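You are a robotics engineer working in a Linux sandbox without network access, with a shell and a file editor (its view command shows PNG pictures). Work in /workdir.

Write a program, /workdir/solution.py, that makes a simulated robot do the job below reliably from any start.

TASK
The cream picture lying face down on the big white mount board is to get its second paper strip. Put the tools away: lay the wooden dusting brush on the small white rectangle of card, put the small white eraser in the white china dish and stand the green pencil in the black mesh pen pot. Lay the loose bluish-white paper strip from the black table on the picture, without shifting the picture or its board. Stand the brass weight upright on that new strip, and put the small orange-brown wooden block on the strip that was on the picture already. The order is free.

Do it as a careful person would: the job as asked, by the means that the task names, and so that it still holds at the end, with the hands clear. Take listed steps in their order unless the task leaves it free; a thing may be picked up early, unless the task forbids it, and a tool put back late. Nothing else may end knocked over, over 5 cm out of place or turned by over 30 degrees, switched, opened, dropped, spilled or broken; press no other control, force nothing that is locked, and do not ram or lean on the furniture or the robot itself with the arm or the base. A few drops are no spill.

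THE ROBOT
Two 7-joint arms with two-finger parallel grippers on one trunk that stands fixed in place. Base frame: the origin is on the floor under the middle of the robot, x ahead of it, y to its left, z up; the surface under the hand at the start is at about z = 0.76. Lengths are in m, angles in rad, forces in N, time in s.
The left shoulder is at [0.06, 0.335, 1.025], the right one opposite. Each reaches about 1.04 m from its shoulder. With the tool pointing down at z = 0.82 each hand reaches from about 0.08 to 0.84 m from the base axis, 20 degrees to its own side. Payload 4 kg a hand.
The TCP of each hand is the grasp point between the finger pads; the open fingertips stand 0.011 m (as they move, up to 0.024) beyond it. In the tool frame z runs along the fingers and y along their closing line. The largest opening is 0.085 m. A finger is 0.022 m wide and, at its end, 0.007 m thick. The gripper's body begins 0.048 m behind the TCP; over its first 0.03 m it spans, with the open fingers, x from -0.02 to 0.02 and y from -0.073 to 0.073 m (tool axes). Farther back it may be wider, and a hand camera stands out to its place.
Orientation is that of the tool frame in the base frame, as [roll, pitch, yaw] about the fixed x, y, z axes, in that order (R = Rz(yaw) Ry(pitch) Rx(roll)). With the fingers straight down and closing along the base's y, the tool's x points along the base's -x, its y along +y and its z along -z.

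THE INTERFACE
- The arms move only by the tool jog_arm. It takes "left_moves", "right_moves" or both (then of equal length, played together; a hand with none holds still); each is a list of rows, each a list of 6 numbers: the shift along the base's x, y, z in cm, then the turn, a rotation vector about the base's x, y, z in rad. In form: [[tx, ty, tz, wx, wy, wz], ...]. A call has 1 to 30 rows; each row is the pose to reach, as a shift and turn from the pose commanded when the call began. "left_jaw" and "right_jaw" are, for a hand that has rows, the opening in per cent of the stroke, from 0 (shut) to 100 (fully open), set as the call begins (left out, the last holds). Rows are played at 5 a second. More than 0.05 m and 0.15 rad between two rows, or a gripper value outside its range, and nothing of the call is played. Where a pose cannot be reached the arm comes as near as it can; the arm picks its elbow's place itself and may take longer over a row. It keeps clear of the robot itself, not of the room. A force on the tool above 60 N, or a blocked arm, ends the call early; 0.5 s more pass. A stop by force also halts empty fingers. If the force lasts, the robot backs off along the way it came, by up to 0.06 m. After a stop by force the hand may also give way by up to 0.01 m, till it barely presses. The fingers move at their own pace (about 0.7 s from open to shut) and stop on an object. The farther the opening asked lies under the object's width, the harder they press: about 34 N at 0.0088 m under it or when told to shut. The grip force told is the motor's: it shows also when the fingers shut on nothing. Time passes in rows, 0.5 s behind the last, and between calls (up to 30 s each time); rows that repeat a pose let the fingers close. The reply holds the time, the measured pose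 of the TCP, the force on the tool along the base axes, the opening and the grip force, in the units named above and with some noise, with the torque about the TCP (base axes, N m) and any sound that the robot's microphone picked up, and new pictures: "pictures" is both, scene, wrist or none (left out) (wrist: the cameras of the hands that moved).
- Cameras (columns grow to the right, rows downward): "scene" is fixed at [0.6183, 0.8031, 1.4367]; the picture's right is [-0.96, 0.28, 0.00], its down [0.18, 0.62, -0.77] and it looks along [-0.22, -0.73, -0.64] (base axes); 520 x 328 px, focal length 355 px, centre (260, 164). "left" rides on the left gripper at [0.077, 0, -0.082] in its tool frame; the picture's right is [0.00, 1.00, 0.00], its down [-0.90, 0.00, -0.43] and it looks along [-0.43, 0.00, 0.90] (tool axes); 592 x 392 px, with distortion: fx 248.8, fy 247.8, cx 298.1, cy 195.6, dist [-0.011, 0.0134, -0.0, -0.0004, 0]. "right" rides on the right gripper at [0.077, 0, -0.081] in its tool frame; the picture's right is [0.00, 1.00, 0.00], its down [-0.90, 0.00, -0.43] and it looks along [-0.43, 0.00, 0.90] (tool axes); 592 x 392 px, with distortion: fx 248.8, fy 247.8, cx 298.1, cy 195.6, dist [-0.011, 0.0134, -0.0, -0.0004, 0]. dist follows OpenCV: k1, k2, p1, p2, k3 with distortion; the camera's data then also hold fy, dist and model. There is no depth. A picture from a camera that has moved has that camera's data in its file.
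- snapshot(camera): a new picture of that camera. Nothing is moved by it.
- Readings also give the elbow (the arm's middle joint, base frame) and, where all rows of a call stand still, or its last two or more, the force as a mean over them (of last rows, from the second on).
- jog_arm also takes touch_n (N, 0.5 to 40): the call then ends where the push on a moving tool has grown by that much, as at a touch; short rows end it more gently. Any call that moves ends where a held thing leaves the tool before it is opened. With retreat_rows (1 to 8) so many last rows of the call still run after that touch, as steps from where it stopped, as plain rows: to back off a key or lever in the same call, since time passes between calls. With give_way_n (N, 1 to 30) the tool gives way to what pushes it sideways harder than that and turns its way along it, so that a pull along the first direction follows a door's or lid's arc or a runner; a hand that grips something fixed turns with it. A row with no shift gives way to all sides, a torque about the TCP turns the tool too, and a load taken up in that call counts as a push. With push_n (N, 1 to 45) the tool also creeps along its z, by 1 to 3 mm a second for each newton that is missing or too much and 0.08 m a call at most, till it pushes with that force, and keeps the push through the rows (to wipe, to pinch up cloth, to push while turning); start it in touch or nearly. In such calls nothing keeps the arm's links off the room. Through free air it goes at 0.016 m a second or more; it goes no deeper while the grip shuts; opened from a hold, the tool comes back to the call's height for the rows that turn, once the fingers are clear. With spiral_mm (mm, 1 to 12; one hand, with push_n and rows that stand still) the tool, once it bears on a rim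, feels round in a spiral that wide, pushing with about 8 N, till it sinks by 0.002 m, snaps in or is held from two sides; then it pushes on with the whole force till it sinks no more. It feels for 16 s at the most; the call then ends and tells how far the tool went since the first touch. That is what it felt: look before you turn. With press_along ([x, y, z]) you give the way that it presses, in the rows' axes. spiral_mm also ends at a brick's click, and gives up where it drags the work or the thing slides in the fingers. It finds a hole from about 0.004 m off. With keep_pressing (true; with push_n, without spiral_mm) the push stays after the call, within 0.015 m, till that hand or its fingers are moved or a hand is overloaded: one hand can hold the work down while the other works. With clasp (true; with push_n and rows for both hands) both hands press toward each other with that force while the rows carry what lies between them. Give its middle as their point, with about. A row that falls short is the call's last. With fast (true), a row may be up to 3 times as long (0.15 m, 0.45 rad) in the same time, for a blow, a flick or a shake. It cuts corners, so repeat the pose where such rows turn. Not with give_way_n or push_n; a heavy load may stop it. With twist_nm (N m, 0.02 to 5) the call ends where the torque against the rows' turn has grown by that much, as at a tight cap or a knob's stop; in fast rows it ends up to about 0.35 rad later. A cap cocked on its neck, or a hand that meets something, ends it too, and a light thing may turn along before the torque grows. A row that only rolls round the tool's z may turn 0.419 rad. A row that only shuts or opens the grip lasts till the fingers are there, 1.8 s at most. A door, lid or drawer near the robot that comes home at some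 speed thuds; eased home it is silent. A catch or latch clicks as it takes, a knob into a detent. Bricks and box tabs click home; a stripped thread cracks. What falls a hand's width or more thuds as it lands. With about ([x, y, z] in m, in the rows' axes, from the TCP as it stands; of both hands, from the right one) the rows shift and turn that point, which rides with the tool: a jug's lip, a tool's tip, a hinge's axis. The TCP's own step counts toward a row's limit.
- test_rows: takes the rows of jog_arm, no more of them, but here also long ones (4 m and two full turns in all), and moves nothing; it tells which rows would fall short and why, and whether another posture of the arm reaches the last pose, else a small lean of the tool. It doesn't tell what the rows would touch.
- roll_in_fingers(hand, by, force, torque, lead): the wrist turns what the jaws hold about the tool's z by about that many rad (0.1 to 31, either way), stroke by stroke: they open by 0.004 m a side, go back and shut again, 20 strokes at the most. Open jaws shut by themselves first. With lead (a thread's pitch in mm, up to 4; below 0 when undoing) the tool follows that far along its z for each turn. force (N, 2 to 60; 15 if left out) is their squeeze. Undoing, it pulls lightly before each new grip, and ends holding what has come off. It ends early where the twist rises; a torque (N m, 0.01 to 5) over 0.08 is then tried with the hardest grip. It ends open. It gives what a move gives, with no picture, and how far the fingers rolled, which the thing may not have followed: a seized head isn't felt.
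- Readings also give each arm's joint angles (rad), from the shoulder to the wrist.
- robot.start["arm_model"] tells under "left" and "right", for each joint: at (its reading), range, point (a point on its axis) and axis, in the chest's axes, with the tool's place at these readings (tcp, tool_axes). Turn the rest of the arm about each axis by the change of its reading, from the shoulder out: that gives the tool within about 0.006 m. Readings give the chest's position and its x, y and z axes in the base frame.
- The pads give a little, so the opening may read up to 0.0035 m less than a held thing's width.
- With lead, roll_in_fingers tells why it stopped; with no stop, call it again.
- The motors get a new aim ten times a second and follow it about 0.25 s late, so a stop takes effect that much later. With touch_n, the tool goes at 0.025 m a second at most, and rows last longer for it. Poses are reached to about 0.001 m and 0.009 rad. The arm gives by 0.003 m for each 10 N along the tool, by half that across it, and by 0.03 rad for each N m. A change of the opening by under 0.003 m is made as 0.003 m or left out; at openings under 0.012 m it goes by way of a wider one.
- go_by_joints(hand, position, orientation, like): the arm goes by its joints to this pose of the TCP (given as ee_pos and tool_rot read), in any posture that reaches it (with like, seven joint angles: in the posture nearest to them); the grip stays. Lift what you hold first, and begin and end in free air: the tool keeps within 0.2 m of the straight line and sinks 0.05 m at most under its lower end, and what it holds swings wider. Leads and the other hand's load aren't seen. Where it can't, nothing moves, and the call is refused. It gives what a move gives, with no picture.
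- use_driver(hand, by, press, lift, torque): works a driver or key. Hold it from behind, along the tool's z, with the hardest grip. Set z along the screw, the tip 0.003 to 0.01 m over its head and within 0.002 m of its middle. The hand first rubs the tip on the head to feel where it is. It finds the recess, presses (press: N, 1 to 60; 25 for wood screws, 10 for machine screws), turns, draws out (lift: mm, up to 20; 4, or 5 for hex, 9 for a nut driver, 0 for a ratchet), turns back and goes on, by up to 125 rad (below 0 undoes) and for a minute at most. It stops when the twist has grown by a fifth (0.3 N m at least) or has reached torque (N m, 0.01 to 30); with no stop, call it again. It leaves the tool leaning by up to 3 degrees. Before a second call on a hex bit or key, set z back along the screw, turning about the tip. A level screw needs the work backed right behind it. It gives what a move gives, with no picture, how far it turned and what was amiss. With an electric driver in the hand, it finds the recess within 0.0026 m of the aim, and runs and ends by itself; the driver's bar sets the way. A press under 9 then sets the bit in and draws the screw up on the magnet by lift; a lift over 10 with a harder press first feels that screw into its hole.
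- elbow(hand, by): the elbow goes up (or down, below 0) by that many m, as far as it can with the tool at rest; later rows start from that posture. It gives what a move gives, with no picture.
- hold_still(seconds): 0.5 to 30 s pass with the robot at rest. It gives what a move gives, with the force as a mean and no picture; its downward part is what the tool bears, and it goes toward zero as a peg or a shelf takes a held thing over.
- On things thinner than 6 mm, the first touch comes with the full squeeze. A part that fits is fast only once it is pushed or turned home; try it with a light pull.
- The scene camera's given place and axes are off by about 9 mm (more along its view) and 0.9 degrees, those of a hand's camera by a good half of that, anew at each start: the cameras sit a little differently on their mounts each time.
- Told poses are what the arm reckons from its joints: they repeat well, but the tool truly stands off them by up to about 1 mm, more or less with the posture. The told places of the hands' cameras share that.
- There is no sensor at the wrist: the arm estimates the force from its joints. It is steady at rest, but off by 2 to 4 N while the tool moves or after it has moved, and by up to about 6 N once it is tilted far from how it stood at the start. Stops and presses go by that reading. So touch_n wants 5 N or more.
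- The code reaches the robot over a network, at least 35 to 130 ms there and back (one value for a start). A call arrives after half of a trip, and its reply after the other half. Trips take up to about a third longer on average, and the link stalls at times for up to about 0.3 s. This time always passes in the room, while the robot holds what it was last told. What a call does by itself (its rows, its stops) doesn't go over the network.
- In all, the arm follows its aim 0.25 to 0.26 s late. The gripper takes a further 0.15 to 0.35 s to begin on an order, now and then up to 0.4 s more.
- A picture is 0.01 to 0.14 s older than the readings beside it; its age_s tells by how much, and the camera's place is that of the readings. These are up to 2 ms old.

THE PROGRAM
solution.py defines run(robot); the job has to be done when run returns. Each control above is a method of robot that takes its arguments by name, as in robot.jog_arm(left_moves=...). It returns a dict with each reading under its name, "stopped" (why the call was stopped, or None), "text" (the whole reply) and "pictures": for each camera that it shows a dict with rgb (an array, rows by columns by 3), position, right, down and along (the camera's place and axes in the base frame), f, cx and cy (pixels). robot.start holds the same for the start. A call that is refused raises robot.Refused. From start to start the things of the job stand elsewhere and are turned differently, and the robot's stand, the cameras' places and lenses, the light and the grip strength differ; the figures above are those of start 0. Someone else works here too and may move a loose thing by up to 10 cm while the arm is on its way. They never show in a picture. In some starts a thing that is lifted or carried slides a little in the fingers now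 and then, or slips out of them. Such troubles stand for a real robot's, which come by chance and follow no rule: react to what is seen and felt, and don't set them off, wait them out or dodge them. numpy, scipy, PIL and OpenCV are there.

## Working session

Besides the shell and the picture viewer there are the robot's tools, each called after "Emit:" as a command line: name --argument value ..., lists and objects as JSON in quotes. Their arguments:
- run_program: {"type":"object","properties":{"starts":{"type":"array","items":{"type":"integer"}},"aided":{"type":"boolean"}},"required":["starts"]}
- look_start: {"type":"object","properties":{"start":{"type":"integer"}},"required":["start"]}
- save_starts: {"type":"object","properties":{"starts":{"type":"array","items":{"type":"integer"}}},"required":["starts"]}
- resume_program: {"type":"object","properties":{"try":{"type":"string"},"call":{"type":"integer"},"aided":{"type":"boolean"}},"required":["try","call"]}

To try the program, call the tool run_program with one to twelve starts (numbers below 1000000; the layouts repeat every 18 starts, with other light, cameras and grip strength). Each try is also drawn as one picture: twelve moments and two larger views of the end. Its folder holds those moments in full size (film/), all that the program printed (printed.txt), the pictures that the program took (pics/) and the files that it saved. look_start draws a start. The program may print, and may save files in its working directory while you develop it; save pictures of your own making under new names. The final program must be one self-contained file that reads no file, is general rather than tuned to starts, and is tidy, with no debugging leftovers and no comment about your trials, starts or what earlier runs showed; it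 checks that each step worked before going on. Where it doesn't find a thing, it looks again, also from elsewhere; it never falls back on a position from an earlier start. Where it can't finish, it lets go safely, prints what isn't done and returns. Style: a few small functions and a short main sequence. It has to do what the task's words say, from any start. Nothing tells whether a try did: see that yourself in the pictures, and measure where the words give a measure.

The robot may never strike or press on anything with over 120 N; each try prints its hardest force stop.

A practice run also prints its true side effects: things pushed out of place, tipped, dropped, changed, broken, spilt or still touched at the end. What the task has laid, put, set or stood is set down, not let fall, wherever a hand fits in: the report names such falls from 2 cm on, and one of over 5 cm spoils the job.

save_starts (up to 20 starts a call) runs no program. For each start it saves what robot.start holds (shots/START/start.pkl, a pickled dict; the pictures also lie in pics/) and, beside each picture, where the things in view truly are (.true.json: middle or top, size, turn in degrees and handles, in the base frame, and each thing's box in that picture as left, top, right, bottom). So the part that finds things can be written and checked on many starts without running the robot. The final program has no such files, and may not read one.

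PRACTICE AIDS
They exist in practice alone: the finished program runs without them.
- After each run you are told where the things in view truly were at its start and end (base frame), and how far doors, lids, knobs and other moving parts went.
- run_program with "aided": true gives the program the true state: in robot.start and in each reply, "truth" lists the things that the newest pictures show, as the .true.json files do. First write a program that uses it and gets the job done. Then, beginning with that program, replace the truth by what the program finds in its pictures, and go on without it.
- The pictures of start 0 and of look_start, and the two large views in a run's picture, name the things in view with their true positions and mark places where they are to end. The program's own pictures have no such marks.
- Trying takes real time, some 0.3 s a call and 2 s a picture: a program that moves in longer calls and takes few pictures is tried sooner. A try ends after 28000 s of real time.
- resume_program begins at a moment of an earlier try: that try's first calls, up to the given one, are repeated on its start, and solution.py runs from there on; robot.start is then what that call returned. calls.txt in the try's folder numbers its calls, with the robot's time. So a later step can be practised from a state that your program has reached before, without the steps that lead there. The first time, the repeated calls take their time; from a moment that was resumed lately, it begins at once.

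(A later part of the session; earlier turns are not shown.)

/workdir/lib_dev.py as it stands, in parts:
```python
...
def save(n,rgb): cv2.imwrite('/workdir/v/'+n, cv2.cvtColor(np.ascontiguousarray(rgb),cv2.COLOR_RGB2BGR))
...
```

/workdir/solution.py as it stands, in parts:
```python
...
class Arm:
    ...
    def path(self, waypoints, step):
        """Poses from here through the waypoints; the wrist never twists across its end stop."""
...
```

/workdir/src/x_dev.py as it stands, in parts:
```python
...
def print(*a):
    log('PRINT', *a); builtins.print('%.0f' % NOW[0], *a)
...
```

```bash
cd /workdir && md5sum solution.py runs/052_start125/solution.py runs/050_start96/solution.py; grep -n -i "open(\|pickle\|truth\|debug\|TODO\|start [0-9]\|trial" solution.py; python3 -m pyflakes solution.py 2>/dev/null; grep -H Setback runs/05[012]_start*/printed.txt | sed 's/runs\/05._//;s/\/printed.txt//'; python3 - <<'E'
from PIL import Image
import glob,os
W,H=592,392
im=Image.new('RGB',(W*3,H*2))
for c,s in enumerate((117,125,118)):
    names=sorted(glob.glob(f'runs/052_start{s}/pics/*.png'))
    nums=[int(os.path.basename(n)[:3]) for n in names]
    if s==118:
        k=next(i for i in range(1,len(nums)) if nums[i]-nums[i-1]>=18); pick=(k+1,k+4)
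    else:
        k=next(i for i in range(1,len(nums)) if nums[i]>20); pick=(k,k+4)
    for r,j in enumerate(pick):
        print(s,names[j]); im.paste(Image.open(names[j]).convert('RGB'),(c*W,r*H))
im.resize((1300,574)).save('/tmp/m.png')
E
```

```text
43b11e5dd922f23caea5aa0a17e27ad2  solution.py
43b11e5dd922f23caea5aa0a17e27ad2  runs/052_start125/solution.py
43b11e5dd922f23caea5aa0a17e27ad2  runs/050_start96/solution.py
start100:Setback: the weight did not get to the second strip.
start105:Setback: the fingers did not close on the weight.
start106:Setback: the block is not where it was.
start109:Setback: the weight did not get to the second strip.
start110:Setback: the fingers did not close on the weight.
start116:Setback: the weight is not where it was.
start117:Setback: the brush did not get to the card.
start118:Setback: the weight did not get to the second strip.
start125:Setback: the brush did not get to the card.
117 runs/052_start117/pics/023_left.png
117 runs/052_start117/pics/043_left.png
125 runs/052_start125/pics/022_left.png
125 runs/052_start125/pics/043_left.png
118 runs/052_start118/pics/120_left.png
118 runs/052_start118/pics/135_left.png
```

View /tmp/m.png

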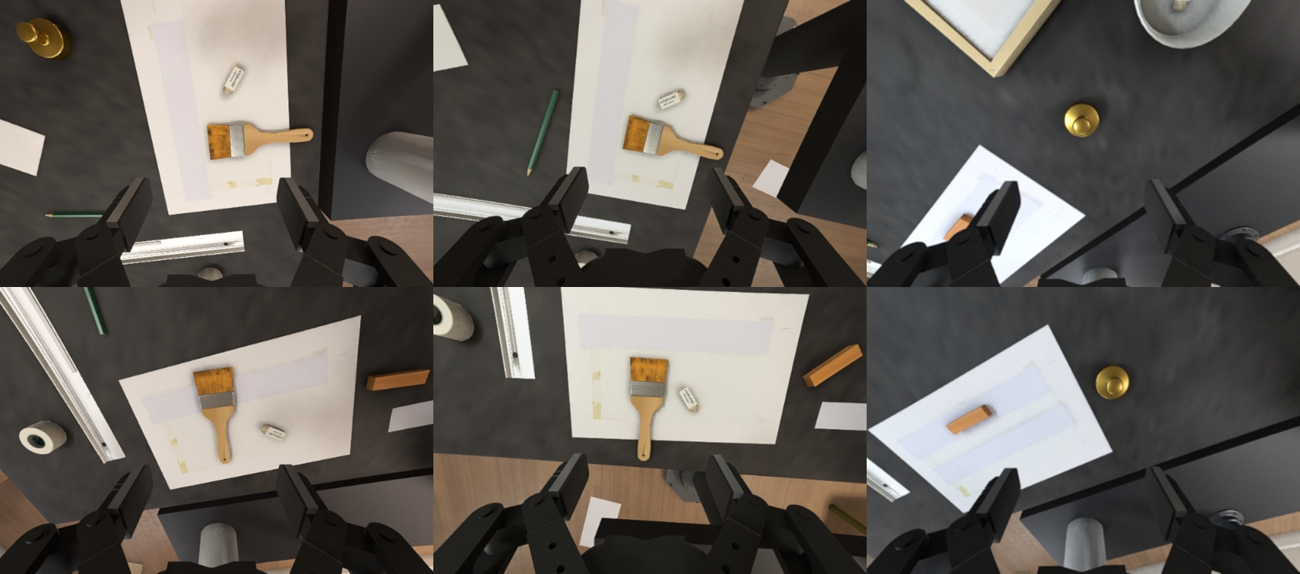

